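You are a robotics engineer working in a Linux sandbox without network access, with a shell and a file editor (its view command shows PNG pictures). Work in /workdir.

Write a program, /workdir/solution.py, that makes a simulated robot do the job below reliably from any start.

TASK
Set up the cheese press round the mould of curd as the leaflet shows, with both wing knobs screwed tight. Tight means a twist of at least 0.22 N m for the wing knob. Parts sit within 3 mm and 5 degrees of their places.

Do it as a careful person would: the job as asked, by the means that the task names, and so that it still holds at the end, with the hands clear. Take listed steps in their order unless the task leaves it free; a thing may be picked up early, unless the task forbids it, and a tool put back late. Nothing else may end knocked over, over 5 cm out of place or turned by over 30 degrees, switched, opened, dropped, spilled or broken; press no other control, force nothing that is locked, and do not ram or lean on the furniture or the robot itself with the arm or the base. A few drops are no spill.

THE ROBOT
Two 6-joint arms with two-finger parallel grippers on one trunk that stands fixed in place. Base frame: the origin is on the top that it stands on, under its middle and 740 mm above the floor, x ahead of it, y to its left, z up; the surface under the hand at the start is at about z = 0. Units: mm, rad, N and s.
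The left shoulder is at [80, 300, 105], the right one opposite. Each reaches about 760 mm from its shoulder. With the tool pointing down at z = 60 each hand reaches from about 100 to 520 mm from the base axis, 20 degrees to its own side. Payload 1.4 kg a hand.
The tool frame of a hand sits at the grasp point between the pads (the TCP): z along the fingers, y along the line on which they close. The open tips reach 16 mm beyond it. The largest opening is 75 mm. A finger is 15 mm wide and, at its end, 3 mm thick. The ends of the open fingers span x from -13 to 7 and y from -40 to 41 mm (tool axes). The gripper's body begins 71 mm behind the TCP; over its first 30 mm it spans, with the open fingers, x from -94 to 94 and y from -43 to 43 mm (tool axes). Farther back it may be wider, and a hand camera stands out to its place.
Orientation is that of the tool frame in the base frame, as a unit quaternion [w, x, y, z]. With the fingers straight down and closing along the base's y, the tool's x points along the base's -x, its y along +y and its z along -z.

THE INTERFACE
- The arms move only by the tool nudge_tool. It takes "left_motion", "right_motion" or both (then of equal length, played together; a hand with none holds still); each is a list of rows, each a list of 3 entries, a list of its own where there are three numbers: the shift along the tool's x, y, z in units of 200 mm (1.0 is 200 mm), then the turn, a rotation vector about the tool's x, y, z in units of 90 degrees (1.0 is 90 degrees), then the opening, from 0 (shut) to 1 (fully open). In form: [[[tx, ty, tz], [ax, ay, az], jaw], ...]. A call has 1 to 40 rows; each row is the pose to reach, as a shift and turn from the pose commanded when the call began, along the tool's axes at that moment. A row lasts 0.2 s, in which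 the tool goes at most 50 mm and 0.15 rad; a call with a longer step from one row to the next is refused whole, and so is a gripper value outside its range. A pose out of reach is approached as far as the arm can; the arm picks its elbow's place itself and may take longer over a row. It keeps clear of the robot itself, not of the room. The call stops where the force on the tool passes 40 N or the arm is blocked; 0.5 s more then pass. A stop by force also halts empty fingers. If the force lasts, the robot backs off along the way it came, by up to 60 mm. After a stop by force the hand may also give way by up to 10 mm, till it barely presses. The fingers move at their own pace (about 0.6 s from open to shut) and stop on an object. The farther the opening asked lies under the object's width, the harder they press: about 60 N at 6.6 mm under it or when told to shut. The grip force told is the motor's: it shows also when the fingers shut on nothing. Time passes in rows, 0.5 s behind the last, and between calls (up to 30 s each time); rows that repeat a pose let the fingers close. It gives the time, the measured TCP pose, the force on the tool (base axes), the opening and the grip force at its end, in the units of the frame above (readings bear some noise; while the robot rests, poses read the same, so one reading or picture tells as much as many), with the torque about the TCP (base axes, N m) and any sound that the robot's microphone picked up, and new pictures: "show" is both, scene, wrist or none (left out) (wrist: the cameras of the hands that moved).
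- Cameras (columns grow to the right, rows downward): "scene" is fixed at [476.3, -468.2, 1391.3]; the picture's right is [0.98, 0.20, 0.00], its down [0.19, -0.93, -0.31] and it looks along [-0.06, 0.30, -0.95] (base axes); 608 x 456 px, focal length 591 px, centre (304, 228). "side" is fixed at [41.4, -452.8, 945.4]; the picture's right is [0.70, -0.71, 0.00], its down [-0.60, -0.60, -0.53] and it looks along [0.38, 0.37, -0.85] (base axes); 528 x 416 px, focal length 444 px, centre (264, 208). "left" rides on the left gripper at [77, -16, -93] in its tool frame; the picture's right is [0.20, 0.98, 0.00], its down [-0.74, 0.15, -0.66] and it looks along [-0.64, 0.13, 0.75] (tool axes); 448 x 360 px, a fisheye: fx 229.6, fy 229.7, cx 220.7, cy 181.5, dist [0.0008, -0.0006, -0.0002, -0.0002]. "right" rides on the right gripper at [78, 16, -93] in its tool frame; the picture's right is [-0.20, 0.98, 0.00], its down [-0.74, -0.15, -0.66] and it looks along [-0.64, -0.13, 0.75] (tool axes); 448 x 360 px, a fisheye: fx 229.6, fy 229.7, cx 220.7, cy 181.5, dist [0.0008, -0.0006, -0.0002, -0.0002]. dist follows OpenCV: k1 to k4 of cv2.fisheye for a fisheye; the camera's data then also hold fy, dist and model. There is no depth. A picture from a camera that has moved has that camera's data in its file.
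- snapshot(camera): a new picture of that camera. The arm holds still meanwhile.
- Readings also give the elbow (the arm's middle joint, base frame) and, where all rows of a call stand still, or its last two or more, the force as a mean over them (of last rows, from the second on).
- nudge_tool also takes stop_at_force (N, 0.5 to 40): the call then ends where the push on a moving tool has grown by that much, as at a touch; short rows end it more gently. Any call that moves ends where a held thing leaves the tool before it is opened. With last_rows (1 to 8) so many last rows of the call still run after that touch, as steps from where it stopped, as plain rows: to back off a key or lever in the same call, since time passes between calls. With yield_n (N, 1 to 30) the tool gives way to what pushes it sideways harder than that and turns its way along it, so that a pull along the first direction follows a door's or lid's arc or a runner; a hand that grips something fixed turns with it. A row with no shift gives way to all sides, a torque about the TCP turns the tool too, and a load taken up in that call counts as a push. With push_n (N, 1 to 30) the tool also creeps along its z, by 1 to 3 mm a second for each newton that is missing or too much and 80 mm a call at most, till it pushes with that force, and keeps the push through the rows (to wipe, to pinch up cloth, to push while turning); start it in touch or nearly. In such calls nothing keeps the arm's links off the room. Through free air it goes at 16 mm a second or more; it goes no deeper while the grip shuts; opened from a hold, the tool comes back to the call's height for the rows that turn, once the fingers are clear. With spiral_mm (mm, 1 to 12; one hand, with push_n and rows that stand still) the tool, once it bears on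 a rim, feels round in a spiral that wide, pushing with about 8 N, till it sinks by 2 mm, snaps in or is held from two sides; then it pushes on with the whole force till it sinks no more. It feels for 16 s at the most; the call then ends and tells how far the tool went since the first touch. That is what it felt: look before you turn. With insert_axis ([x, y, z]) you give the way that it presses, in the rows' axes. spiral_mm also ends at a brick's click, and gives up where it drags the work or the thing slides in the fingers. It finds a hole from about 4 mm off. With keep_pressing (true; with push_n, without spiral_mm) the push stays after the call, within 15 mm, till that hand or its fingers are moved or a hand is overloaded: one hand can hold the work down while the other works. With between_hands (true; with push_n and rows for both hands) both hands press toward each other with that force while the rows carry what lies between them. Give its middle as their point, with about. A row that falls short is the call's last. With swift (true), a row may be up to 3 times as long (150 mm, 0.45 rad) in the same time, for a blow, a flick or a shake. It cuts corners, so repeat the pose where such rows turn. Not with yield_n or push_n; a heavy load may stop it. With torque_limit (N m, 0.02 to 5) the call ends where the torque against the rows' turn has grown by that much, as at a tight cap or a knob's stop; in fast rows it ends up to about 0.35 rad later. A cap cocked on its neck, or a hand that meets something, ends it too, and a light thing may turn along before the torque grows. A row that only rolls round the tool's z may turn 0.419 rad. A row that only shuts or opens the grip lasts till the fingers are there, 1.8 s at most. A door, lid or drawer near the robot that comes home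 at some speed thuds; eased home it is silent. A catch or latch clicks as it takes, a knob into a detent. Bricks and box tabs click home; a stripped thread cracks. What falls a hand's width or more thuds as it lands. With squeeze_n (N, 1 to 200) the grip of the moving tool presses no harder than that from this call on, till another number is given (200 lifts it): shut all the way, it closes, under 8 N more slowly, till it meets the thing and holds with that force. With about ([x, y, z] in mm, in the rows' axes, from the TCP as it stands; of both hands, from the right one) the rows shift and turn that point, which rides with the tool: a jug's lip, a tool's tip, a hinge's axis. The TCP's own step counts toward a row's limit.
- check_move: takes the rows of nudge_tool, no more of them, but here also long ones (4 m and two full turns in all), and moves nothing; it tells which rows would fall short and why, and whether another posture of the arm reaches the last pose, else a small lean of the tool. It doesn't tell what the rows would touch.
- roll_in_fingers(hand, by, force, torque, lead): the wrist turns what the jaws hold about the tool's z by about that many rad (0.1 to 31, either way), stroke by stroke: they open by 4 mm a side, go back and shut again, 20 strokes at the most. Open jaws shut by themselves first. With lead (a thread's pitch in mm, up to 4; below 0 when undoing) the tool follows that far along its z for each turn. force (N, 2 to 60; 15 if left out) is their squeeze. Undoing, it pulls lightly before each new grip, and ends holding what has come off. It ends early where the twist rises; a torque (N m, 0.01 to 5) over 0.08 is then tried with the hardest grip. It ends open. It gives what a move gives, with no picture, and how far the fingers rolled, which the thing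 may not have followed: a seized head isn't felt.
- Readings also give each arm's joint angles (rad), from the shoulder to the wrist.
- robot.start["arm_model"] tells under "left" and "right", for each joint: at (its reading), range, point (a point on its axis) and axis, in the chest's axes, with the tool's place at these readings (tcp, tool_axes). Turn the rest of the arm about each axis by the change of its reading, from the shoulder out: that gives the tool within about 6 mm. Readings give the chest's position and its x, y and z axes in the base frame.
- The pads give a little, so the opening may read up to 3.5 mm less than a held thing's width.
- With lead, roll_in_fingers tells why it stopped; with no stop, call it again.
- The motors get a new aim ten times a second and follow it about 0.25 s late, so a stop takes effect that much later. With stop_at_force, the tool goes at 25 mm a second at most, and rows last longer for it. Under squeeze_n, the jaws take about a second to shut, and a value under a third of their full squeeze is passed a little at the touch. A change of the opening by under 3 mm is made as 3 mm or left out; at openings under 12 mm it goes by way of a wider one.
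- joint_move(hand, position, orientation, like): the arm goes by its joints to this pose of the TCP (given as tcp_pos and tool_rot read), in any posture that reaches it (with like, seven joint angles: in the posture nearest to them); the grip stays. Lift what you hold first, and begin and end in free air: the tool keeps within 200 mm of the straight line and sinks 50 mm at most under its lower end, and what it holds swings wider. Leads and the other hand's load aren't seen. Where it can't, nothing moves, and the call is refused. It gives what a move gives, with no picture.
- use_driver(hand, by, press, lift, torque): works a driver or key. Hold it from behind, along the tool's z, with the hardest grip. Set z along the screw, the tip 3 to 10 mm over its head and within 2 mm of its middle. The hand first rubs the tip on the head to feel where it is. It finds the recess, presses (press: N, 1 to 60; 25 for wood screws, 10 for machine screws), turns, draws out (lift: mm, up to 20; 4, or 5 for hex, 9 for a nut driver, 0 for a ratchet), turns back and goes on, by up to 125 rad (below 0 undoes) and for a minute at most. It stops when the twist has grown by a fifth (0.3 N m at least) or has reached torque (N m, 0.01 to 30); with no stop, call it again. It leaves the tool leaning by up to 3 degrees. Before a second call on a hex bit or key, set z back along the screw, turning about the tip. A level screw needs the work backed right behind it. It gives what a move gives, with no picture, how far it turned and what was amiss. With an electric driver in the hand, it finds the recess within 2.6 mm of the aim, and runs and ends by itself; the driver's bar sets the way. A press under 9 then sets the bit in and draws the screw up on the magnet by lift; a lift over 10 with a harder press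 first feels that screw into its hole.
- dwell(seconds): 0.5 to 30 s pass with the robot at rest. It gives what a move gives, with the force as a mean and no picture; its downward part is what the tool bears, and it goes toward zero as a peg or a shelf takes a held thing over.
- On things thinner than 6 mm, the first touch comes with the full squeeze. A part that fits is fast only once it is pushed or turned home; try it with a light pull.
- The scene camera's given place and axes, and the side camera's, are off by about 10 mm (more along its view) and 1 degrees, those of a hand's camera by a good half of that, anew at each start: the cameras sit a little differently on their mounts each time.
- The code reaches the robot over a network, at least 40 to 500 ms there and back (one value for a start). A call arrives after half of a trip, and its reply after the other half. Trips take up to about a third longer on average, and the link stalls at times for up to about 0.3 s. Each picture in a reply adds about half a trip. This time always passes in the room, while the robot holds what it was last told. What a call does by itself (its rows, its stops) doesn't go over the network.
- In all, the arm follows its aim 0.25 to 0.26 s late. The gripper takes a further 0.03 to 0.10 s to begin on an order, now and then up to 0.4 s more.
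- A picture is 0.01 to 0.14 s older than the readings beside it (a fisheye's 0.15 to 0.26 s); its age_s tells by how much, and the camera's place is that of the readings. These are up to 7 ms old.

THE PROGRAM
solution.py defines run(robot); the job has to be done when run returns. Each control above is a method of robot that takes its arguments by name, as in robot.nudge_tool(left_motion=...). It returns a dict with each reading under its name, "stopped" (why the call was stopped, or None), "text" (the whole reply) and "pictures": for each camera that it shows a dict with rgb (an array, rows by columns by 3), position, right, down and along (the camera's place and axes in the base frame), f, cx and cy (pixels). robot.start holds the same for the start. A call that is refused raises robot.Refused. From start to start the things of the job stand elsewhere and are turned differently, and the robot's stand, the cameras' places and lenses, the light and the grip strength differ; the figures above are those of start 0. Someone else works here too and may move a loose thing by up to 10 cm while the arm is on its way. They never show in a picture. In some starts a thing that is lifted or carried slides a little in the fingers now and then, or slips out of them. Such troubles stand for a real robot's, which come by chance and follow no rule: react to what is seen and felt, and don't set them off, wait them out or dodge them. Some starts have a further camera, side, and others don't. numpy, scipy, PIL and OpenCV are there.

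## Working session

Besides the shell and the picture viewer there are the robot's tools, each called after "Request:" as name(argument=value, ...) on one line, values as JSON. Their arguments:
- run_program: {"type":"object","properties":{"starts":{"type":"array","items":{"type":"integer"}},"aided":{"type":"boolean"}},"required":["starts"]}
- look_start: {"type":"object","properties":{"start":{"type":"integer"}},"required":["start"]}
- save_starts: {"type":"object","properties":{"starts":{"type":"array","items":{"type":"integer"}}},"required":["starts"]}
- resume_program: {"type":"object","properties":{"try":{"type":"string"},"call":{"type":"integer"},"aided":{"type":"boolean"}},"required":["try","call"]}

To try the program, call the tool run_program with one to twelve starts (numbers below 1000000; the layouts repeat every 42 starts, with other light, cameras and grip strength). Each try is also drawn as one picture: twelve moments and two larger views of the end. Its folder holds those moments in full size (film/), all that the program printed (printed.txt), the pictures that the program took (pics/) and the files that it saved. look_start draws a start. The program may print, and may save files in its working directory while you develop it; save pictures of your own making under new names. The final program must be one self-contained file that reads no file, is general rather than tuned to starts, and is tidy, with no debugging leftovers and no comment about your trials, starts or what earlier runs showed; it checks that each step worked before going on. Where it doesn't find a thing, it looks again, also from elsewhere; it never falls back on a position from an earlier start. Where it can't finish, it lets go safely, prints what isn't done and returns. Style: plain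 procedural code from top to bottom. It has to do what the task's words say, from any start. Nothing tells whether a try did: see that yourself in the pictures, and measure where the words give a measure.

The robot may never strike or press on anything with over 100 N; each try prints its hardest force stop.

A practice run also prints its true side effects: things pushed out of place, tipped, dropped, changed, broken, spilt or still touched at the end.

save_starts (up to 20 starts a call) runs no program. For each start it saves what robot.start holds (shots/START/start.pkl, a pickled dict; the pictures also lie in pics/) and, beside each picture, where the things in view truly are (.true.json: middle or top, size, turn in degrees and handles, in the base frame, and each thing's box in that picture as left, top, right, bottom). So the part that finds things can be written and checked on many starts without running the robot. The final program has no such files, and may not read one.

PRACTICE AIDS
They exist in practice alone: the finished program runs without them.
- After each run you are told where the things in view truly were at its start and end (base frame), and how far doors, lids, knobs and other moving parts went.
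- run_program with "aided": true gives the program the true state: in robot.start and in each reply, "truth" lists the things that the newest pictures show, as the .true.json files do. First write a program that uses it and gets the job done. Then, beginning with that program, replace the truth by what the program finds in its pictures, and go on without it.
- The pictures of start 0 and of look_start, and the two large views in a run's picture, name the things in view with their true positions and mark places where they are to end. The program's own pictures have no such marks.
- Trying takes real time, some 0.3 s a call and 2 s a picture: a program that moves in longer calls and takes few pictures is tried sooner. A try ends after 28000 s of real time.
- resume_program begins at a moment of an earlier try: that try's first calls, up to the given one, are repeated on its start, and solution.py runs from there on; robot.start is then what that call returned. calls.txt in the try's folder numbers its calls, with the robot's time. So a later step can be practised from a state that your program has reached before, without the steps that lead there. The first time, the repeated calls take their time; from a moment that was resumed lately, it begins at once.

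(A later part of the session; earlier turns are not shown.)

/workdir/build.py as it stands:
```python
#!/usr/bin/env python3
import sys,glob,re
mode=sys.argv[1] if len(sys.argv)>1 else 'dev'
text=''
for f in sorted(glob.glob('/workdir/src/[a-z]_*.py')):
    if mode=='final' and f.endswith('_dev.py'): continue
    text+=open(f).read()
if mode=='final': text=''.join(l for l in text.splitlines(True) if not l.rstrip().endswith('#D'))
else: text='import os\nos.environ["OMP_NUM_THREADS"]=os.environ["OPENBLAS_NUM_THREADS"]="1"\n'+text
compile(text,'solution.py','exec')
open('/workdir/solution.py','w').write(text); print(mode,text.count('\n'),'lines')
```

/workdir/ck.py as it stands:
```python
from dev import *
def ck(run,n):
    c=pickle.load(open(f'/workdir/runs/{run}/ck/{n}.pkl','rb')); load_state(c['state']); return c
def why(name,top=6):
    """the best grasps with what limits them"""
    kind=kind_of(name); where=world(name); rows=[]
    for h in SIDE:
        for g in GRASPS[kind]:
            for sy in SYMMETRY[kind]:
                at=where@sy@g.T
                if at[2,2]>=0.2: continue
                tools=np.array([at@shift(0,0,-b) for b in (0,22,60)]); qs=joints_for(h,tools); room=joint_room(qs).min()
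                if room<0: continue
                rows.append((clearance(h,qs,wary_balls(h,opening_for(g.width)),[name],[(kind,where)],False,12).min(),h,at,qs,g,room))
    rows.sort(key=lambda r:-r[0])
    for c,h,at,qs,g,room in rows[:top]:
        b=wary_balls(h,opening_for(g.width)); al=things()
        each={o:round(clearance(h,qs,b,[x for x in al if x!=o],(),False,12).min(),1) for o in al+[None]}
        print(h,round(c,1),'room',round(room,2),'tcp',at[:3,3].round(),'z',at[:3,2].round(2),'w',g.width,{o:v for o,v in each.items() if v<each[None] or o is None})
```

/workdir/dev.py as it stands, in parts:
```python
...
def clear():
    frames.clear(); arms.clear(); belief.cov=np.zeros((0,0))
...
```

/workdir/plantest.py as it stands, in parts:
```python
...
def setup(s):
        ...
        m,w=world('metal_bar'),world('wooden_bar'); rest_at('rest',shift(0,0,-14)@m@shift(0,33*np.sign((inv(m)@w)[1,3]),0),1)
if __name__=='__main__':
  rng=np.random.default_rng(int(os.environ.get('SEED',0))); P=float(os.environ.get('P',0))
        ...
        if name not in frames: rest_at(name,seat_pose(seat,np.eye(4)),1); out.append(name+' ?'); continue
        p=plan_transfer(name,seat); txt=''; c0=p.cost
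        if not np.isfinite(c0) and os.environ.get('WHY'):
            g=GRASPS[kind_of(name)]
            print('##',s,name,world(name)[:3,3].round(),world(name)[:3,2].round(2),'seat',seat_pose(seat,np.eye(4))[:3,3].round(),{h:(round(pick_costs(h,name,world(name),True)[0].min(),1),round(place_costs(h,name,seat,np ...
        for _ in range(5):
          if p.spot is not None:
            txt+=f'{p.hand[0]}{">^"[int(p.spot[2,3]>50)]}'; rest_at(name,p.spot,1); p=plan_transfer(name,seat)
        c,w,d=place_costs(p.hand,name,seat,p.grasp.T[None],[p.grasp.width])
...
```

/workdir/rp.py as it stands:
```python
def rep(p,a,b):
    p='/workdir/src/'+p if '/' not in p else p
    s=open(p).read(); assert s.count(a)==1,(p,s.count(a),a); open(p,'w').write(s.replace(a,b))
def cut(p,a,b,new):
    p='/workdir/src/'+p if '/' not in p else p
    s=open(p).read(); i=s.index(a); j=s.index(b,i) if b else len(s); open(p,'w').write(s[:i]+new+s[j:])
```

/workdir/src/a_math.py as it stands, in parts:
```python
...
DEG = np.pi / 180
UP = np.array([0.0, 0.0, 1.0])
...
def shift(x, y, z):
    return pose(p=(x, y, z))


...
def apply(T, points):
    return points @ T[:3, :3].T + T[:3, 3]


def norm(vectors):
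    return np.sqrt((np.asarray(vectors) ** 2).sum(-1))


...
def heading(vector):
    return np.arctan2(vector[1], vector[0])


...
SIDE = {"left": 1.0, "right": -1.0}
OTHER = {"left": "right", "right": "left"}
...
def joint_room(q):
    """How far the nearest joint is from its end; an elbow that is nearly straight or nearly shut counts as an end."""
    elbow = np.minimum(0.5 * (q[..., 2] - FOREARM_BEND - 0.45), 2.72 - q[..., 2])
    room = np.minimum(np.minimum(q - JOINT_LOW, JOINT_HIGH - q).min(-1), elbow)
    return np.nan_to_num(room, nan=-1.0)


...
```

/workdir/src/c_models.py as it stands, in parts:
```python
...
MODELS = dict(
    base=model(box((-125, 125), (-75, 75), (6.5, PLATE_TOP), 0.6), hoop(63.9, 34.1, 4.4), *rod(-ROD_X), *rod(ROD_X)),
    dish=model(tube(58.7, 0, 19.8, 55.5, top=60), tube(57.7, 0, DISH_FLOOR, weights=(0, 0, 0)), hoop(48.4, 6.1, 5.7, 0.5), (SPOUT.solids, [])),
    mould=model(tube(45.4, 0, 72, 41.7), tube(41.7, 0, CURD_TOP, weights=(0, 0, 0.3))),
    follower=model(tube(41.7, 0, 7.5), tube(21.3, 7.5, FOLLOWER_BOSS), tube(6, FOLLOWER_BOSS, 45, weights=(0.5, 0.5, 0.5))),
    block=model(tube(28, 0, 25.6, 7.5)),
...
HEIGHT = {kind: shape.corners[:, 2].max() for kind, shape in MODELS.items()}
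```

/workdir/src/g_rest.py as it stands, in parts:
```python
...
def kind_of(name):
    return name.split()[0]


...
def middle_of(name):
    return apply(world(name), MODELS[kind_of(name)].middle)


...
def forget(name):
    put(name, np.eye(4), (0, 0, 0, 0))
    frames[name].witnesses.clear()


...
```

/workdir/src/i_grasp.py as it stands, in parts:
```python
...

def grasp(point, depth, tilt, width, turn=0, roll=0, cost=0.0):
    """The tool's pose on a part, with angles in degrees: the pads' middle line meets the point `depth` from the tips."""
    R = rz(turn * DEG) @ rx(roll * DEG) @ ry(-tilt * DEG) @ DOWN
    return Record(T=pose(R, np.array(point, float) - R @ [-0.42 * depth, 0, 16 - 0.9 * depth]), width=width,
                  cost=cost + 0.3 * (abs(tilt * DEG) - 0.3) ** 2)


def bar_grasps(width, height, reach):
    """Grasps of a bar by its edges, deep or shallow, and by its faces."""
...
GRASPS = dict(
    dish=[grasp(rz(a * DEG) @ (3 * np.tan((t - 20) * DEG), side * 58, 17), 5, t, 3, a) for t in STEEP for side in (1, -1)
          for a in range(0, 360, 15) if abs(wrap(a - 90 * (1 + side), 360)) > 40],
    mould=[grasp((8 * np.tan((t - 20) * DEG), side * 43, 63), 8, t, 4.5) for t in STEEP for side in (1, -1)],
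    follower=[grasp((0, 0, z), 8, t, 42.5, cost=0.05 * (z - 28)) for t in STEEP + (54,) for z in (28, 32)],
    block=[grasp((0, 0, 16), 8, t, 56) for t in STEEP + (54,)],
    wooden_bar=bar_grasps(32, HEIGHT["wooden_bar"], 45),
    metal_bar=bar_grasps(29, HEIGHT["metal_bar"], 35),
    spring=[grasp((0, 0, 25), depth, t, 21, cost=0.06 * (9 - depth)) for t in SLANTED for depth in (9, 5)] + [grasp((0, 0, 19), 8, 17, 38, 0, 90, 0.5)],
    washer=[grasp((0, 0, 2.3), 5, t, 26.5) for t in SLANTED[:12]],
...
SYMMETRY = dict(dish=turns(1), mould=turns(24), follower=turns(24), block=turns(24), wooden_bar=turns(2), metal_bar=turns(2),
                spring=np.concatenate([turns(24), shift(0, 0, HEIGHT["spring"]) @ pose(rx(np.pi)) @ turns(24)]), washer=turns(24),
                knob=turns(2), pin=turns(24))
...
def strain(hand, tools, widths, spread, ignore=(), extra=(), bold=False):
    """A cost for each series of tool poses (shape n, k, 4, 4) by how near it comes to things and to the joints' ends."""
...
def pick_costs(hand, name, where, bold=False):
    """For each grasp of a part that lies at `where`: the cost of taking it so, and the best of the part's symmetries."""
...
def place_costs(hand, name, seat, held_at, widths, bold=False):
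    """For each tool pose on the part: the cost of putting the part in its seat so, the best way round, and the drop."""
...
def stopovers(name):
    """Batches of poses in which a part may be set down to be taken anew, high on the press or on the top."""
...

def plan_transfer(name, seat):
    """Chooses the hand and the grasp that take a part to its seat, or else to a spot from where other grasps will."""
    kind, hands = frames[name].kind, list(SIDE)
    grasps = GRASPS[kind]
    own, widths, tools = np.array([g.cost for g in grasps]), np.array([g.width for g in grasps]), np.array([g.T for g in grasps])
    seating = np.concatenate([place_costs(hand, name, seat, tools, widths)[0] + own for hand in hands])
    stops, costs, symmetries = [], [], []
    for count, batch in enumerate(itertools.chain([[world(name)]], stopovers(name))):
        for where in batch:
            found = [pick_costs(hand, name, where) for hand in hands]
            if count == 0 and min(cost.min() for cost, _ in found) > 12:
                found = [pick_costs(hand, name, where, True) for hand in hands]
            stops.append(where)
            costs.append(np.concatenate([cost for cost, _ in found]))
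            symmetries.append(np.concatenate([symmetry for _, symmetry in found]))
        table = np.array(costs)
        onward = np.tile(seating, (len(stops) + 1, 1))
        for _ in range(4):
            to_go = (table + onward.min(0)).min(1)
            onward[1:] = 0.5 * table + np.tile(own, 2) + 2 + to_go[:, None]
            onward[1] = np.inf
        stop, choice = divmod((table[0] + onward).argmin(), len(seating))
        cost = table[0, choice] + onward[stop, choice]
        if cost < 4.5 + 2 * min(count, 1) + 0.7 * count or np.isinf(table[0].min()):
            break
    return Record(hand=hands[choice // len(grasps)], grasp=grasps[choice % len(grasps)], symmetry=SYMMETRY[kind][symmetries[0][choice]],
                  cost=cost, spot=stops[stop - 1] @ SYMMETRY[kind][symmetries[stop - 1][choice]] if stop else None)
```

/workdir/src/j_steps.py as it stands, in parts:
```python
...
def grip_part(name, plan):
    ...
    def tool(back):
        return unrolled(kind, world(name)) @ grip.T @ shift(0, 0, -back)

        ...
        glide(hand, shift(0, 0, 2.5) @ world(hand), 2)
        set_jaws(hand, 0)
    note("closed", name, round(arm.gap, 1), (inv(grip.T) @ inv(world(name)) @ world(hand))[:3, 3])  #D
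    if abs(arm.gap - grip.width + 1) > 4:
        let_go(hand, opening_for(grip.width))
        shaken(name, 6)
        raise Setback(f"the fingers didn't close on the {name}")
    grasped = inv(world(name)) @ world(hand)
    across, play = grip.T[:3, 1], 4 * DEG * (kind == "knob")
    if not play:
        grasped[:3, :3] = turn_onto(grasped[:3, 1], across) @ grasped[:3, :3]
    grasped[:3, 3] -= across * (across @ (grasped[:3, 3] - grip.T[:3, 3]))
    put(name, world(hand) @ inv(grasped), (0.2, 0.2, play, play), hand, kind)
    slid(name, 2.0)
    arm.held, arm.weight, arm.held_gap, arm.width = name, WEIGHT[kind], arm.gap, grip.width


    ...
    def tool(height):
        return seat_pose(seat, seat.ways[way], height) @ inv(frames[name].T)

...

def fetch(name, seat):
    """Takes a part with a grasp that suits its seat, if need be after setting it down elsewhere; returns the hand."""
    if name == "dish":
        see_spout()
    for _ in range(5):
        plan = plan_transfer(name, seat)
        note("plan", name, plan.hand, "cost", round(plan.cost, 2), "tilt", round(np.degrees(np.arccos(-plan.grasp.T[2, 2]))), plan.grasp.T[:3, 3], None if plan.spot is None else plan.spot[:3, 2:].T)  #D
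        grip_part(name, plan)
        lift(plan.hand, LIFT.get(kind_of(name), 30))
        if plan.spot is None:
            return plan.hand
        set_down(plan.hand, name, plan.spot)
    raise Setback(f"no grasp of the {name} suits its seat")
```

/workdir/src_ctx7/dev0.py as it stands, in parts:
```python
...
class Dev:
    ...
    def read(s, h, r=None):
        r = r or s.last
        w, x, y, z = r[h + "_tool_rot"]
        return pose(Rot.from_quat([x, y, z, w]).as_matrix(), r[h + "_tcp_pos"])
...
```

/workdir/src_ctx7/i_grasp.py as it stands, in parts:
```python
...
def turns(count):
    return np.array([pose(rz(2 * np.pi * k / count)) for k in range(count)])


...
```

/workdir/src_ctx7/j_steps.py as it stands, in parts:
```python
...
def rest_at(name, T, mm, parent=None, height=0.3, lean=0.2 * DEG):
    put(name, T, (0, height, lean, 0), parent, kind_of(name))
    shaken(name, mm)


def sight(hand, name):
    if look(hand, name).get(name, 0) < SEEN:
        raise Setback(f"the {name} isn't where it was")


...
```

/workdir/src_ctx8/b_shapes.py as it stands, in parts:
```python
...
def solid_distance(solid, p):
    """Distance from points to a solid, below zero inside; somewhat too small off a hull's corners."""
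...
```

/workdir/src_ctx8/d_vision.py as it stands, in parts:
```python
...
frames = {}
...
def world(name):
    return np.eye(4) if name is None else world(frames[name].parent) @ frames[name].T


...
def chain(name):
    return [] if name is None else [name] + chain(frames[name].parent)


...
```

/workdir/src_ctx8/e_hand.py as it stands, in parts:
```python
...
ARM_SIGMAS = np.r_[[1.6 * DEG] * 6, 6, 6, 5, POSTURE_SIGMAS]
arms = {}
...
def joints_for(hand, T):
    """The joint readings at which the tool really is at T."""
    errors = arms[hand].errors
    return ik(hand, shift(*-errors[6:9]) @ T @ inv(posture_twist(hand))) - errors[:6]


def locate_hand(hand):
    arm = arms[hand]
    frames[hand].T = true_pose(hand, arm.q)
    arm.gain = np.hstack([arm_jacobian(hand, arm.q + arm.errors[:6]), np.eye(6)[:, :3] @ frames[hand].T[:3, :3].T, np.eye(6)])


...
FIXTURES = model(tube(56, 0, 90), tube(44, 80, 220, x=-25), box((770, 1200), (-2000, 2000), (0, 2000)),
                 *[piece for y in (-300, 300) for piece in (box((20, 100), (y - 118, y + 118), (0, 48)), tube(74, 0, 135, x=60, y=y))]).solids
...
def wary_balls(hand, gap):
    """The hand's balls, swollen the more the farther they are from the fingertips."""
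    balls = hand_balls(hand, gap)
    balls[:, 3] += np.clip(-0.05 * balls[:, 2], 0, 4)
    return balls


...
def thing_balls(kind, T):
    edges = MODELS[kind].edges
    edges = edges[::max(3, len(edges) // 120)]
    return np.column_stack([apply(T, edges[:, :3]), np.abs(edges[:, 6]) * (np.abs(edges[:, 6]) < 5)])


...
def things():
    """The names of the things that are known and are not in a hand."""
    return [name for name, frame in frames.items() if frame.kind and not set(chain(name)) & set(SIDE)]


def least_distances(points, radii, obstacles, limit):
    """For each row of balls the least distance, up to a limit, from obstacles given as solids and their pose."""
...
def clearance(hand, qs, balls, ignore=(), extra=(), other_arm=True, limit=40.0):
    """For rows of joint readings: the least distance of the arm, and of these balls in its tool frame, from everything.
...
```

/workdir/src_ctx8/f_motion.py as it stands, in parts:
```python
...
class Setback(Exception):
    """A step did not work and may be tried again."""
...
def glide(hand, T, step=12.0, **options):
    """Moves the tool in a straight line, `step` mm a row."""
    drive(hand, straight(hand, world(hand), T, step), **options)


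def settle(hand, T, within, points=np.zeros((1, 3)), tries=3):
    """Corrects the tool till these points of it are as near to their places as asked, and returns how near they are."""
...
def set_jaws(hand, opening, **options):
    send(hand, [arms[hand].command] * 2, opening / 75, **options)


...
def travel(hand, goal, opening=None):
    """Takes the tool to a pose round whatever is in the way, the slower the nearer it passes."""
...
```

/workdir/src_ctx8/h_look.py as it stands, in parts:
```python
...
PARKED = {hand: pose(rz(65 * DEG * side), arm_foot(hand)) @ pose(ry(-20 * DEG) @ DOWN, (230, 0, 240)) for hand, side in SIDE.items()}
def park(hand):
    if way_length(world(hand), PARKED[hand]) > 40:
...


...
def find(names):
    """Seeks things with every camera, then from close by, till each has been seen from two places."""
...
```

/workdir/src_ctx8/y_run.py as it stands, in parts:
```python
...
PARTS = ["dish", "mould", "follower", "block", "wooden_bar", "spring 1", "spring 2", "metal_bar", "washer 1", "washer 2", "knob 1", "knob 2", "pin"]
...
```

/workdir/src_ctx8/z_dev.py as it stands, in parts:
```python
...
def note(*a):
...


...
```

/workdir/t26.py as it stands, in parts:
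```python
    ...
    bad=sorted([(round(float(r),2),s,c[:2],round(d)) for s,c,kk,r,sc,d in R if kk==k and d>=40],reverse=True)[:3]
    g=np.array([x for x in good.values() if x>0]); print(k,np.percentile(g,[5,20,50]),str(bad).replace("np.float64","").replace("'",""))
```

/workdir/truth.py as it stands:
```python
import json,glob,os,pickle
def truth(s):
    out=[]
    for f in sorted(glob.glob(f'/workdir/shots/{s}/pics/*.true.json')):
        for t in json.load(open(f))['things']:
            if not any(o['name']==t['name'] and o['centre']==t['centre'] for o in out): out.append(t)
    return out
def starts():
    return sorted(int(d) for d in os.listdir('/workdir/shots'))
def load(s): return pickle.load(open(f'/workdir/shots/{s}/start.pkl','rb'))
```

```bash
cd /workdir && cat > /tmp/e4.py <<'EOF'
from rp import *
cut('i_grasp.py','def plan_transfer(name, seat):',None,'''def plan_transfer(name, seat, bold=False):
    """Chooses the hand and the grasp that take a part to its seat, or else to a spot from where other grasps will."""
    kind, hands = frames[name].kind, list(SIDE)
    grasps = GRASPS[kind]
    own, widths, tools = np.array([g.cost for g in grasps]), np.array([g.width for g in grasps]), np.array([g.T for g in grasps])
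    seating = np.concatenate([place_costs(hand, name, seat, tools, widths, bold)[0] + own for hand in hands])
    stops, costs, symmetries = [], [], []
    for count, batch in enumerate(itertools.chain([[world(name)]], stopovers(name))):
        for where in batch:
            found = [pick_costs(hand, name, where, bold) for hand in hands]
            stops.append(where)
            costs.append(np.concatenate([cost for cost, _ in found]))
            symmetries.append(np.concatenate([symmetry for _, symmetry in found]))
        table = np.array(costs)
        onward = np.tile(seating, (len(stops) + 1, 1))
        for _ in range(4):
            to_go = (table + onward.min(0)).min(1)
            onward[1:] = 0.5 * table + np.tile(own, 2) + 2 + to_go[:, None]
            onward[1] = np.inf
        stop, choice = divmod((table[0] + onward).argmin(), len(seating))
        cost = table[0, choice] + onward[stop, choice]
        if cost < 4.5 + 2 * min(count, 1) + 0.7 * count or np.isinf(table[0].min()):
            break
    if cost > 25 and not bold:
        return plan_transfer(name, seat, True)
    return Record(hand=hands[choice // len(grasps)], grasp=grasps[choice % len(grasps)], symmetry=SYMMETRY[kind][symmetries[0][choice]],
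                  cost=cost, pick_cost=table[0, choice] if np.isfinite(cost) else table[0].min(),
                  spot=stops[stop - 1] @ SYMMETRY[kind][symmetries[stop - 1][choice]] if stop else None)


def plan_shove(name):
    """Chooses a hand, its pose with shut fingers behind a part, and a push that takes the part to where it can be gripped."""
    kind, where, plans = kind_of(name), world(name), []
    rim, middle = thing_balls(kind, where), middle_of(name)
    others = [(MODELS[frames[other].kind].solids, world(other)) for other in things() if other != name]
    tips = np.array([grasp((0, 0, 0), 1, tilt, 0, turn, roll).T for tilt in (-20, 0, 20, 35, 48) for turn in range(0, 360, 30) for roll in (0, -20, 20)])
    for way in turns(16)[:, :3, 0]:
        lane = rim[norm(np.cross(rim[:, :3] - middle, way)[:, 2:]) < 16]
        start = shift(*(middle + way * (((lane[:, :3] - middle) @ way - lane[:, 3]).min() - 11))[:2], max(rim[:, 2].min(), 0) + 5)
        room = least_distances(rim[:, :3] + way * np.array([0, 25, 50])[:, None, None], rim[:, 3], others, 10)
        beyond = min(pick_costs(hand, name, shift(*50 * way) @ where)[0].min() for hand in SIDE) if room.min() > min(room[0], 5) - 2 else np.inf
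        for hand in SIDE if np.isfinite(beyond) else ():
            tools = np.stack([shift(*step) @ start @ tips for step in (0 * UP, 40 * UP, 30 * way, 60 * way, 60 * way + 40 * UP)], 1)
            costs = strain(hand, tools[:, :2], np.zeros(len(tips)), -14, bold=True) + strain(hand, tools[:, 2:], np.zeros(len(tips)), -14, [name], bold=True)
            costs += 2 * np.abs(tools[:, 0, :3, 0] @ way)
            plans.append(Record(hand=hand, tool=tools[costs.argmin(), 0], way=way, cost=costs.min() + beyond))
    return min(plans, key=lambda plan: plan.cost, default=Record(cost=np.inf))
''')
EOF
./py /tmp/e4.py; cat > /tmp/t4.py <<'EOF'
from plantest import *
rng=np.random.default_rng(1)
for s,n in eval(sys.argv[1]):
  out=[]
  for k in range(6):
    setup(s)
    for h in SIDE:
        arms[h].errors[:9]=rng.normal(size=9)*ARM_SIGMAS[:9]*0.8*(k>0); locate_hand(h)
    for m in PARTS[:PARTS.index(n) if 'knob' not in n else 10]:
        if m in frames: forget(m)
    c=min(pick_costs(h,n,world(n))[0].min() for h in SIDE); b=min(pick_costs(h,n,world(n),True)[0].min() for h in SIDE)
    t=time.process_time(); p=plan_shove(n); t=time.process_time()-t
    out.append(f"{c:.0f}/{b:.0f}/{p.cost:.0f}"+(f"{p.hand[0]}{heading(p.way)/DEG:.0f}" if np.isfinite(p.cost) else ''))
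  print(s,n,' '.join(out),f'{t:.1f}s',flush=True)
EOF
./py /tmp/t4.py '[(2,"knob 2"),(5,"knob 2"),(9,"knob 1"),(3,"knob 1")]' & ./py /tmp/t4.py '[(12,"knob 2"),(32,"wooden_bar"),(5,"wooden_bar"),(35,"wooden_bar")]'; wait
```

```text
12 knob 2 1/1/5l-158 1/1/5l-158 1/1/5l-158 1/1/5l-158 1/1/5l-158 1/1/5l-158 0.3s
2 knob 2 inf/inf/5r-45 inf/inf/5r90 inf/inf/5r-45 inf/inf/5r-45 inf/inf/5r90 inf/inf/5r-45 0.5s
32 wooden_bar inf/inf/inf inf/inf/inf inf/inf/inf inf/inf/inf inf/inf/inf inf/inf/inf 0.6s
5 knob 2 inf/inf/5l180 inf/inf/5l180 inf/inf/5r158 inf/inf/5l180 inf/inf/5r158 inf/inf/5r158 0.6s
5 wooden_bar 3/3/4r68 2/2/4l-67 3/3/4l-67 inf/5/4r68 inf/5/4r68 2/2/4l-67 0.5s
9 knob 1 inf/7/6r90 inf/7/12l112 inf/7/9r112 inf/inf/7r112 inf/inf/6r90 inf/7/8r90 0.4s
3 knob 1 1/1/4l90 1/1/4l90 1/1/4l90 1/1/4l90 1/1/4l90 1/1/4l90 0.5s
35 wooden_bar inf/12/inf inf/inf/inf inf/12/inf inf/12/inf inf/inf/inf inf/12/inf 0.5s
```

```bash
cd /workdir && cat > topview.py <<'EOF'
from plantest import *
def top(title='',s=0.62,extra=()):
    im=np.full((int(800*s),int(1200*s),3),255,np.uint8)
    px=lambda p:(int((600-p[1])*s),int((720-p[0])*s))
    def solid(so,T,col):
        c=apply(T,so.corners)[:,:2]; h=cv2.convexHull(np.array([px(p) for p in c])); cv2.polylines(im,[h],True,col,1)
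    for so in FIXTURES[:2]+FIXTURES[3:]: solid(so,np.eye(4),(150,150,150))
    for n in things():
        for so in MODELS[frames[n].kind].solids: solid(so,world(n),(0,0,200) if 'wood' in n else (0,120,0) if 'knob' in n else (0,0,0))
    cv2.putText(im,str(title),(5,25),0,0.8,(255,0,0),2); return im
if __name__=='__main__':
    ims=[]
    for s in map(int,sys.argv[1:]): setup(s); ims.append(top(s))
    if len(ims)%2: ims.append(ims[0]*0)
    cv2.imwrite('v/a.png',np.vstack([np.hstack(ims[k:k+2]) for k in range(0,len(ims),2)]))
EOF
./py topview.py 32 35 5 22; cat > /tmp/t5.py <<'EOF'
from plantest import *
for s in (32,35):
    setup(s); print(s,world('wooden_bar').round(2)); why('wooden_bar',3)
    n='wooden_bar'; where=world(n)
    rows=[]
    for h in SIDE:
      for g in GRASPS[n]:
        for sy in SYMMETRY[n]:
            at=where@sy@g.T; tools=np.array([at@shift(0,0,-b) for b in (0,22,60)]); qs=joints_for(h,tools)
            if joint_room(qs).min()<0 or at[2,2]>0.2: continue
            B=wary_balls(h,50); P=apply(at,B[:,:3]); d=np.array([solid_distance(so,P)-B[:,3] for so in FIXTURES]); i,j=np.unravel_index(d.argmin(),d.shape)
            rows.append((clearance(h,qs,B,[n],[(n,where)],False,12).min(),h,i,d.min(),B[j].round(),(P[:,2]-B[:,3]).min()))
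    for r in sorted(rows,key=lambda r:-r[0])[:4]: print(r)
EOF
./py /tmp/t5.py | sed 's/np.float64//g'
```

```text
32 [[ -0.12   0.88  -0.47 157.24]
 [ -0.99  -0.11   0.06 193.48]
 [  0.     0.47   0.88   7.97]
 [  0.     0.     0.     1.  ]]
right -3.7 room 0.48 tcp [141. 152.  29.] z [ 0.47  0.42 -0.78] w 32 {None: (-3.7)}
right -4.3 room 0.32 tcp [138. 130.  30.] z [ 0.48  0.2  -0.85] w 32 {None: (-4.3)}
right -5.0 room 0.28 tcp [141. 142.  26.] z [ 0.48  0.2  -0.85] w 32 {None: (-5.0)}
((-3.709486728244358), 'right', np.int64(5), (-3.709487170518373), array([-40.,  33., -28.,   7.]), (2.347579394005038))
((-4.277687402603348), 'right', np.int64(0), (-4.277684581486955), array([  84.,   18., -104.,   26.]), (3.2117173898879763))
((-4.966510009765624), 'right', np.int64(5), (-4.966509348094494), array([-47.,  36., -38.,  10.]), (-0.732458832313146))
((-5.390942279794849), 'right', np.int64(6), (-5.390936017131374), array([-85.,  34., -73.,  19.]), (3.2117173898879763))
35 [[  0.17  -0.83  -0.54 173.88]
 [  0.98   0.15   0.09 139.14]
 [  0.    -0.54   0.84   9.37]
 [  0.     0.     0.     1.  ]]
right -1.8 room 0.27 tcp [159. 136.  31.] z [ 0.56  0.16 -0.81] w 32 {None: (-1.8)}
right -3.1 room 0.58 tcp [167. 168.  28.] z [ 0.52  0.56 -0.64] w 32 {None: (-3.1)}
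right -3.3 room 0.31 tcp [157. 125.  31.] z [ 0.56  0.16 -0.81] w 32 {None: (-3.3)}
((-1.8353012084960927), 'right', np.int64(5), (-1.8353013270196303), array([-41.,  39., -50.,  13.]), (2.1715515930710225))
((-3.103987332096409), 'right', np.int64(5), (-0.48168285384408804), array([-38.,  36., -38.,  10.]), (0.8385695261209347))
((-3.3028673816648038), 'right', np.int64(5), (0.707964216855542), array([-52.,  39., -50.,  13.]), (2.1715515930710225))
((-3.348077895978122), 'right', np.int64(5), (-1.6628727558824483), array([-29.,  39., -50.,  13.]), (1.350747380395443))
```

View /workdir/v/a.png

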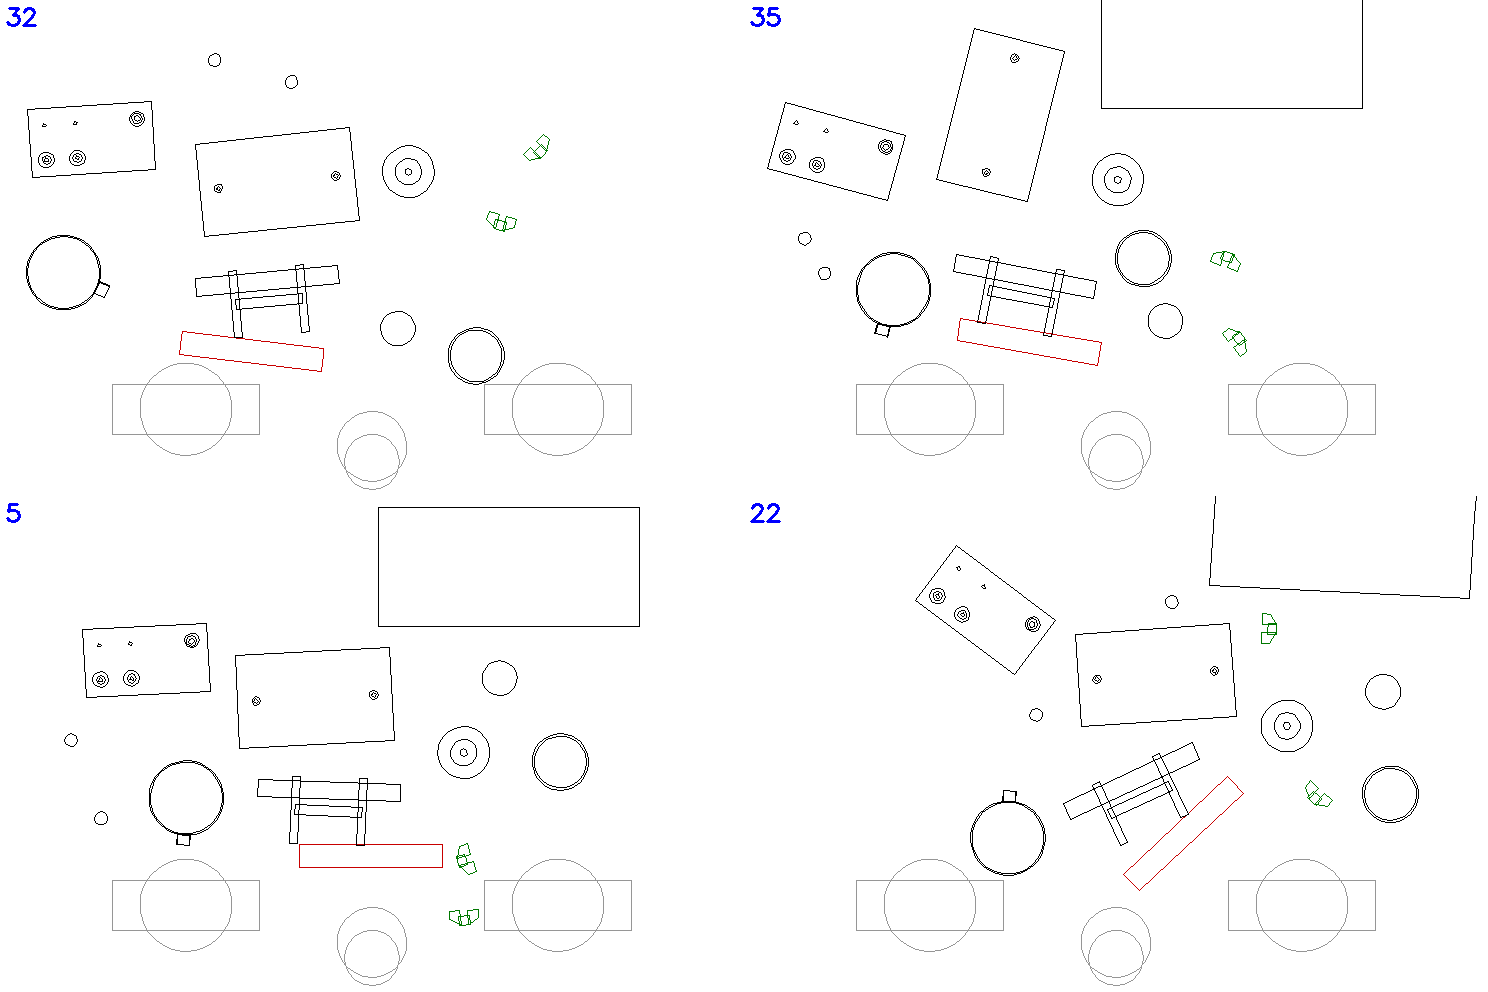

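```bash
cd /workdir && cat > /tmp/e5.py <<'EOF'
from rp import *
rep('i_grasp.py','''def grasp(point, depth, tilt, width, turn=0, roll=0, cost=0.0):
    """The tool's pose on a part, with angles in degrees: the pads' middle line meets the point `depth` from the tips."""''',
'''def grasp(point, depth, tilt, width, turn=0, roll=0, cost=0.0):
    """The tool's pose on a part, with angles in degrees: the pads' middle line meets the point `depth` from the tips."""''')
rep('i_grasp.py','''    wooden_bar=bar_grasps(32, HEIGHT["wooden_bar"], 45),
''','''    wooden_bar=bar_grasps(32, HEIGHT["wooden_bar"], 45)
    + [grasp((x, 0, 9.1), 7, t, 36.8, 0, roll, 2 + (x / 60) ** 2) for x in range(-60, 61, 24) for t in range(-15, 61, 15) for roll in (29.6, -29.6)],
''')
rep('j_steps.py','''4 * DEG * (kind == "knob")''','''4 * DEG * (kind == "knob" or 0.1 < abs(grip.T[2, 1]) < 0.9)''')
rep('i_grasp.py','''(rim[:, 3]).min() - 11))[:2], max(rim[:, 2].min(), 0) + 5)''' if 0 else ''')[:2], max(rim[:, 2].min(), 0) + 5)''',''')[:2], 5)''')
rep('i_grasp.py','''    for way in turns(16)[:, :3, 0]:
''','''    for way in turns(16)[:, :3, 0] if apply(where, MODELS[kind].corners)[:, 2].min() < 4 else ():
''')
rep('j_steps.py','''def fetch(name, seat):''','''def shove(name, plan):
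    """Pushes a part out into the open with the shut fingers, and finds it again."""
    hand, expected = plan.hand, middle_of(name)
    park(OTHER[hand])
    set_jaws(hand, 0)
    travel(hand, shift(0, 0, 40) @ plan.tool)
    sight(hand, name)
    start = shift(*(middle_of(name) - expected)[:2], 0) @ plan.tool
    for up in (18, 0):
        glide(hand, shift(0, 0, up) @ start, 6)
        settle(hand, shift(0, 0, up) @ start, 1.5, tries=2)
    glide(hand, shift(*60 * plan.way) @ start, 6, learn=False)
    glide(hand, shift(*55 * plan.way + 40 * UP) @ start, 8)
    rest_at(name, shift(*48 * plan.way) @ world(name), 10)
    travel(hand, PARKED[hand])
    set_jaws(hand, 75)
    frames[name].witnesses.clear()
    find([name])
    if name not in things():
        raise Setback(f"the {name} isn't found")


def fetch(name, seat):''')
rep('j_steps.py','''    for _ in range(5):
        plan = plan_transfer(name, seat)
''','''    for _ in range(6):
        plan = plan_transfer(name, seat)
        push = plan_shove(name) if plan.pick_cost > 6 else None
        if push and push.cost < 1.5 * plan.pick_cost:
            note("shove", name, push.hand, round(push.cost, 1), round(plan.pick_cost, 1), push.way, push.tool[:3, 2:].T)  #D
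            shove(name, push)
            continue
''')
s=open('/workdir/plantest.py').read()
s=s.replace("        p=plan_transfer(name,seat); txt=''; c0=p.cost\n","""        p=plan_transfer(name,seat); txt=''
        if p.pick_cost>6:
            u=plan_shove(name)
            if u.cost<1.5*p.pick_cost: txt=f'SHOVE{u.cost:.0f}'; rest_at(name,shift(*50*u.way)@world(name),1); p=plan_transfer(name,seat)
        c0=p.cost; txt+='X'*(36<p.grasp.width<37)
""")
open('/workdir/plantest.py','w').write(s)
EOF
./py /tmp/e5.py; (SEED=3 WHY=1 P=1 ./py plantest.py $(seq 0 17) 60 19 > /tmp/pa.txt 2>&1 & SEED=3 WHY=1 P=1 ./py plantest.py $(seq 21 30) $(seq 32 41) > /tmp/pb.txt 2>&1; wait); cat /tmp/pa.txt /tmp/pb.txt | sed 's/np.float64//g' | grep -E 'SHOVE|X|inf|^[^0-9]|/[1-9][0-9]|st[12]'
```

```text
2 st24 wor r52/5d40 sp1 l>r^l80/8 mer r^lS/9 kn2 SHOVE5r72/2 5s
3 drag39/22 st44 sp1 l^l72/4 kn1 r>l80/8 4s
4 drag39/-22 st20 4s
5 st79 wor Xl^rS/8 kn1 r>r90/7 kn2 SHOVE5r90/4 5s
6 drag39/22 st37 blk r>l35/4 wor l46/5d40 5s
7 st68 wor r^rS/6 mer l^rS/7 kn2 SHOVE6r75/6 5s
8 drag24/22 st32 wor l^rS/6 mer l^lS/9 kn1 r>l66/7 kn2 r>r80/7 6s
9 st85 wor l^rS/6 mer l^rS/6 kn1 SHOVE6r>r90/7 kn2 r>r72/6 6s
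13 drag39/11 st38 blk r>l35/4 wor l^rS/6 mer l^lS/8 kn1 r>l90/6 6s
16 drag39/22 st40 blk r>l42/4 wor r>l^lS/10 sp2 l>r66/14 mer l^lS/9d12 12s
22 st80 wor Xr30/5 mer r^lS/7 kn1 r>l90/8 4s
27 drag39/22 st45 for r>l48/4 blk r>l42/4 wor l^rS/6 mer l^lS/9d12 6s
28 drag0/22 st27 blk r>l42/4 wor Xl33/4 kn1 r>l66/6 kn2 r>r90/7 3s
32 st72 wor Xl33/5d40 mer l^rS/7 3s
33 drag39/22 st38 wor r^lS/6 sp1 l>r46/7 kn2 r>r60/6 5s
34 drag39/0 st12 dih l>l35/6 blk r>l42/5 wor l^rS/7 sp1 l^l80/5 4s
35 drag39/-22 st41 wor Xr^rS/8 kn1 r>l90/6 5s
37 st24 blk r>l42/7 wor l^lS/7 sp1 l^l80/5 3s
38 st12 for r>l48/4 wor l46/4d40 sp1 l^r90/5 kn1 r>r90/7 4s
39 st71 wor Xl30/6d25 mer l^rS/7 kn2 r90/6 3s
40 st24 wor l^lS/7d4 sp1 r^r66/5 kn1 r>l90/6 3s
41 st71 dih l>l35/8 blk r>l28/4 wor Xl30/5d25 mer l^rS/7 3s
```

```bash
cd /workdir && sed -i 's/roll, 2 + (x \/ 60) \*\* 2)/roll, 4 + (x \/ 60) ** 2)/' src/i_grasp.py && cat /tmp/run28.sh; cat t28.py; ./build.py dev; echo /workdir/runs/044_start12 > resume.txt
```

```text
cd /workdir; export OMP_NUM_THREADS=1 OPENBLAS_NUM_THREADS=1
python3 t28.py 0 2 > o0.txt 2>&1 & python3 t28.py 1 2 > o1.txt 2>&1; wait
cat o0.txt o1.txt | sort -n | tr -d "'" | sed 's/_bar//g'
from t24 import *
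ALL=["base","leaflet","board",*PARTS]
class Fake:
    def __init__(s,r): s.r=r
    def snapshot(s,camera): return dict(pictures={camera:s.r['pictures'][camera]})
def start(s):
    r=tr.load(s); clear(); link.robot=Fake(r); link.reply=r; link.leaflet_fit=0
    for h in SIDE: add_hand(h,read_q(r,h),75.)
    for n in ALL: forget(n)
    return r
def rate(s):
    T=tr.truth(s); res={}
    for n in things():
        d=judge(kind_of(n),world(n),T); res[n]=d
    return res
if __name__=='__main__':
  ss=tr.starts()[int(sys.argv[1])::int(sys.argv[2])] if len(sys.argv)>2 else [int(a) for a in sys.argv[1].split(',')]
  for s in ss:
    r=start(s); t0=time.time()
    for cam in os.environ.get('CAMS','scene,side,left,right').split(','):
        search(cam,ALL)
        if os.environ.get('V'): print(cam,{n:(round(d),len(frames[n].witnesses)) for n,d in rate(s).items()})
    res=rate(s); med=np.median([d for d in res.values() if d>=0])
    print(s,f'{time.time()-t0:.0f}s med {med:.0f}','bad',{n:(round(d),len(frames[n].witnesses)) for n,d in res.items() if d>med+9},'once',[n for n in things() if len(frames[n].witnesses)<2 and res[n]<=med+9],'none',[n for n in ALL if n not in things()],flush=True)
dev 2804 lines
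```

```bash
cd /workdir && (nice ./py t28.py 0 1 > o0.txt 2>&1 &) ; echo started
```

```text
started
```

Request:
resume_program(try="044_start12", call=408, aided=true)

```text
start 12: the program ran to its end; ended at 959 s after 181 calls; force stops 0; side effects: cp knob is still touched; picture: runs/045_start12/film.png
truly, at the start (base frame, mm): cheese press base middle [486.0, 205.0, 112.0], turned -2.0 degrees; whey dish middle [220.0, 426.0, 11.0], turned 129.0 degrees; curd mould middle [230.0, -63.0, 36.0], turned 139.0 degrees; follower disc middle [427.0, -197.0, 23.0], turned -91.0 degrees; pusher block middle [318.0, -194.0, 13.0], turned -5.0 degrees; wooden pressing bar middle [204.0, 165.0, 24.0], turned -69.0 degrees; gauge pin middle [504.0, 356.0, 53.0], turned -86.0 degrees; press spring middle [289.0, 576.0, 19.0], turned -178.0 degrees; press spring middle [341.0, 405.0, 19.0], turned 13.0 degrees; metal cross bar middle [296.0, 150.0, 19.0], turned -77.0 degrees; nylon washer middle [439.0, 502.0, 23.0], turned -86.0 degrees; nylon washer middle [442.0, 453.0, 23.0], turned -86.0 degrees; wing knob middle [240.0, -226.0, 10.0], turned -21.0 degrees; wing knob middle [498.0, 54.0, 10.0], turned -100.0 degrees; peg board middle [471.0, 429.0, 18.0], turned -86.0 degrees; bar rest middle [264.0, 142.0, 7.0], turned -77.0 degrees
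truly, at the end (base frame, mm): cheese press base middle [471.0, 189.0, 112.0], turned -23.0 degrees; whey dish middle [474.0, 195.0, 41.0], turned 156.0 degrees; curd mould middle [469.0, 189.0, 70.0], turned -162.0 degrees; follower disc middle [470.0, 189.0, 101.0], turned -10.0 degrees; pusher block middle [470.0, 189.0, 128.0], turned 91.0 degrees; wooden pressing bar middle [470.0, 189.0, 150.0], turned -23.0 degrees; gauge pin middle [504.0, 356.0, 53.0], turned -86.0 degrees; press spring middle [383.0, 225.0, 179.0], turned 130.0 degrees; press spring middle [558.0, 152.0, 179.0], turned 33.0 degrees; metal cross bar middle [471.0, 188.0, 203.0], turned -23.0 degrees; nylon washer middle [382.0, 226.0, 210.0], turned -134.0 degrees; nylon washer middle [558.0, 153.0, 210.0], turned -77.0 degrees; wing knob middle [240.0, -226.0, 10.0], turned -21.0 degrees; wing knob middle [163.0, -507.0, 230.0], turned 21.0 degrees; peg board middle [471.0, 429.0, 18.0], turned -86.0 degrees; bar rest middle [265.0, 142.0, 7.0], turned -77.0 degrees
resumed /workdir/runs/044_start12/ck/408.pkl 0.017757220109076297
fit knob 1: the knob 1 doesn't go in
fit knob 1: there is no room to set the knob 1 down
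fit knob 1: there is no room to set the knob 1 down
fit knob 1: there is no room to set the knob 1 down
fit knob 1: there is no room to set the knob 1 down
fit knob 1: there is no room to set the knob 1 down
fit knob 1: there is no room to set the knob 1 down
fit knob 1: there is no room to set the knob 1 down
there is no room to set the knob 1 down
Not done: fit knob 1, fit knob 2, tighten knob 2, tighten knob 1, tighten knob 2, fit pin
```

```bash
cd /workdir; W=220 ./lg 045_start12 | head -90; cat o0.txt | tr -d "'" | sed 's/_bar//g'
```

```text
[408 plan knob 1 left cost 11.08 tilt 60 [ 0. 9.4 24.61] [[ 0. 1. 0. ]
 170. -111.6 9.17]]
[418 closed knob 1 47 [-4.72 -0.83 -1.31]
[428 plan knob 1 right cost 2.19 tilt 90 [ -0. -11.95 15.11] None
[437 closed knob 1 47.5 [-1. -2.55 1.03]
[439 place knob 1 cost 0.57 drop 0
[444 look 117 left 7 {'base': 0.32, 'knob 1': 0.24}
[448 lined up 2.8 [[-0.1, 0.7, 6.2]]
[448 belief - truth [ 6. -0. -2.]
[449 look 119 left 7 {'base': 0.38, 'knob 1': 0.2}
[452 lined up 1.7 [[0.1, 0.3, 5.6]]
[452 belief - truth [6. 0. 4.]
[456 sunk [[0.6, 0.3, 3.8]] [-0.5, 0.1, 2.2]
[457 sunk [[-0.1, 0.8, 4.3]] [1.8, 2.4, 3.5]
[458 sunk [[-1.2, -0.2, 5.2]] [2.7, 2.1, 2.4]
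[461 thread started by -27 rose 28.9 [0, -0.6, -1.4]
[464 look 121 left 7 {'base': 0.39, 'knob 1': 0.43}
[468 lined up 6.8 [[0.8, -0.8, 6.6]]
[468 belief - truth [8. 1. 4.]
[469 look 123 left 7 {'base': 0.34, 'knob 1': 0.4}
[473 lined up 1 [[0.4, -0.8, 4.2]]
[473 belief - truth [ 3. -3. -2.]
[477 sunk [[0.3, 0.6, 1.1]] [1, 0.8, 0.7]
[478 sunk [[0.6, 0.9, -0.1]] [2.3, 2.4, 2.8]
[479 sunk [[0.7, 0.7, 1.1]] [6.3, 6.2, 1.2]
[482 thread started by -27 rose 34.8 [0.9, 0.9, -2.1]
[485 look 125 left 7 {'base': 0.3, 'knob 1': 0.42}
[489 lined up 4.7 [[1.2, -1.3, 4.6]]
[489 belief - truth [ 7. -4. -8.]
[490 look 127 left 7 {'base': 0.26, 'knob 1': 0.41}
[491 look 128 right 4 {'knob 1': 0.38}
[492 lined up 2.6 [[-0.2, 0.3, 6.5]]
[492 belief - truth [ 0. -1. 6.]
[493 look 129 left 7 {'base': 0.28, 'knob 1': 0.43}
[494 lined up anew 2 3 of 3
[497 lined up 2 [[0.6, -0.7, 6]]
[497 belief - truth [ 2. -1. -2.]
[501 sunk [[1, -0.5, -0.1]] [0.2, 0.3, 1.2]
[502 sunk [[0.5, -0.2, 0.1]] [2.2, 2.1, 3.5]
[503 sunk [[0.6, 0.2, 0.5]] [7.6, 6.1, 0.8]
[506 thread started by -28 rose 32.3 [-0.4, -0.5, -1.3]
[509 look 131 left 7 {'base': 0.32, 'knob 1': 0.47}
[513 lined up 3.3 [[-0.8, 0.6, 4.1]]
[513 belief - truth [ 4. -0. -9.]
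[514 look 133 left 7 {'base': 0.33, 'knob 1': 0.47}
[518 lined up 2.9 [[0.5, -0.5, 4.7]]
[518 belief - truth [ 4. -5. 3.]
[519 look 135 left 7 {'base': 0.27, 'knob 1': 0.49}
[520 lined up 0.5 [[0.1, -0.4, 5.2]]
[520 belief - truth [ 3. -2. 0.]
[523 sunk [[-0.3, 0.8, -0.7]] [1, 0.7, 1]
[524 sunk [[-0.9, 1.3, -0.9]] [3.1, 2.1, 2.8]
[525 sunk [[-0.8, 1.8, -0.5]] [6.7, 5, 1.8]
[528 thread started by -28 rose 32 [0, -0.2, -1]
[531 look 137 left 7 {'base': 0.28, 'knob 1': 0.47}
[535 lined up 2.3 [[0.2, -0.5, 4.6]]
[535 belief - truth [ 3. -2. -7.]
[538 sunk [[-0.1, 1.5, 1.9]] [0.7, 0.4, 1.9]
[539 sunk [[-0, 1.4, 0.5]] [-0.4, -0.1, 2.9]
[540 sunk [[-0.2, 1.2, 1.4]] [6.6, 5.8, 1.2]
[543 thread started by -28 rose 33.6 [0, -0.2, -1.4]
[546 look 139 left 7 {'base': 0.32, 'knob 1': 0.48}
[550 lined up 3.8 [[-0.1, -0.7, 3.9]]
[550 belief - truth [ 4. -3. -10.]
[551 lined up anew 4 6 of 6
[551 look 141 left 7 {'base': 0.31, 'knob 1': 0.48}
[555 lined up 1.7 [[-0.7, 1.2, 6.3]]
[555 belief - truth [2. 1. 4.]
[559 sunk [[-0.6, 1.1, -1]] [0.7, 0.1, 0.9]
[560 sunk [[0.1, 2.2, -1.2]] [2.9, 1.5, 3]
[561 sunk [[-0.2, 2, -0.2]] [6.1, 6.5, 0.8]
[564 thread started by -28 rose 34.1 [-0.2, -0.6, -0.4]
[565 SETBACK the knob 1 doesn't go in
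[566 look 143 scene 10 {'base': 0.66}
[567 look 144 side 9 {'base': 0.62}
[568 SETBACK there is no room to set the knob 1 down
[569 look 145 scene 10 {'base': 0.67}
[570 look 146 side 9 {'base': 0.63}
[571 SETBACK there is no room to set the knob 1 down
[572 look 147 scene 10 {'base': 0.68}
[573 look 148 side 9 {'base': 0.63}
[574 SETBACK there is no room to set the knob 1 down
[575 look 149 scene 10 {'base': 0.69}
[576 look 150 side 9 {'base': 0.64}
[577 SETBACK there is no room to set the knob 1 down
[578 look 151 scene 10 {'base': 0.7}
[579 look 152 side 9 {'base': 0.64}
[580 SETBACK there is no room to set the knob 1 down
[581 look 153 scene 10 {'base': 0.7}
[582 look 154 side 9 {'base': 0.63}
0 13s med 22 bad {dish: (48, 2)} once [leaflet, rest] none [mould]
1 11s med 7 bad {dish: (82, 3)} once [leaflet, mould, washer 1, rest] none []
2 12s med 10 bad {} once [leaflet, rest] none []
3 13s med 6 bad {dish: (37, 2), rest: (74, 0)} once [leaflet] none []
4 11s med 8 bad {} once [leaflet, rest] none []
5 15s med 18 bad {dish: (66, 2), pin: (29, 1)} once [leaflet, knob 1, rest] none []
6 15s med 22 bad {} once [leaflet, dish, spring 2, knob 1, pin, rest] none []
7 13s med 10 bad {} once [leaflet, wooden, spring 1, metal, washer 1, knob 2, rest] none []
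8 17s med 20 bad {dish: (51, 2)} once [leaflet, spring 2, pin, rest] none []
9 16s med 11 bad {board: (76, 3), dish: (29, 2), knob 2: (1114, 1)} once [leaflet, spring 2, rest] none [washer 2]
10 12s med 13 bad {dish: (56, 3)} once [leaflet, knob 1, rest] none []
11 12s med 21 bad {dish: (34, 2)} once [leaflet, mould, rest] none []
12 11s med 3 bad {dish: (62, 2), rest: (65, 0)} once [leaflet, metal] none []
13 11s med 10 bad {dish: (75, 2)} once [leaflet, washer 1, rest] none []
14 12s med 7 bad {dish: (17, 3), rest: (68, 0)} once [leaflet, block, spring 1, knob 2] none []
15 11s med 5 bad {dish: (23, 3), wooden: (1006, 1), rest: (67, 0)} once [leaflet, spring 2, washer 1, washer 2] none []
16 12s med 15 bad {dish: (77, 2)} once [leaflet, follower, rest] none []
17 15s med 12 bad {dish: (89, 2), washer 1: (30, 1), rest: (74, 0)} once [leaflet, mould, washer 2] none [board]
19 11s med 9 bad {dish: (70, 2), rest: (70, 0)} once [leaflet, mould] none []
21 13s med 19 bad {dish: (84, 2), rest: (77, 0)} once [leaflet] none []
22 11s med 7 bad {dish: (38, 2)} once [leaflet, rest] none []
23 12s med 9 bad {dish: (19, 2), rest: (74, 0)} once [leaflet, mould, knob 2] none []
24 16s med 9 bad {rest: (73, 0)} once [leaflet, block] none [knob 2]
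25 12s med 19 bad {dish: (44, 2), rest: (80, 0)} once [leaflet, metal] none []
26 13s med 12 bad {dish: (41, 2)} once [leaflet, spring 1, spring 2, rest] none []
27 10s med 4 bad {dish: (24, 3)} once [leaflet, knob 2, rest] none []
28 11s med 6 bad {dish: (45, 3), rest: (67, 0)} once [leaflet] none []
29 11s med 14 bad {dish: (55, 2), rest: (77, 0)} once [leaflet] none []
30 13s med 7 bad {dish: (65, 2)} once [leaflet, rest] none [block]
32 12s med 21 bad {rest: (81, 0)} once [leaflet, washer 2, pin] none []
33 12s med 16 bad {dish: (47, 2), rest: (78, 0)} once [leaflet, mould, knob 2] none [block]
34 14s med 13 bad {dish: (57, 2)} once [leaflet, block, spring 1, washer 2, knob 2, rest] none []
35 11s med 10 bad {dish: (48, 3)} once [leaflet, knob 1, rest] none []
36 14s med 9 bad {spring 2: (46, 1)} once [leaflet, block, washer 2, rest] none []
37 13s med 12 bad {dish: (68, 2)} once [leaflet, metal, rest] none []
38 11s med 7 bad {dish: (55, 2)} once [leaflet, rest] none []
39 11s med 16 bad {} once [leaflet, mould, washer 2, rest] none []
40 11s med 9 bad {dish: (23, 2), rest: (71, 0)} once [leaflet, wooden, pin] none []
41 11s med 13 bad {dish: (64, 3), rest: (79, 0)} once [leaflet, mould] none []
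42 14s med 7 bad {dish: (34, 2)} once [leaflet, knob 2, pin, rest] none []
43 10s med 10 bad {dish: (74, 3)} once [leaflet, mould, washer 1, knob 1, rest] none []
44 11s med 16 bad {} once [leaflet, knob 1, rest] none []
60 12s med 6 bad {wooden: (695, 1), rest: (129, 0)} once [leaflet] none [pin]
```

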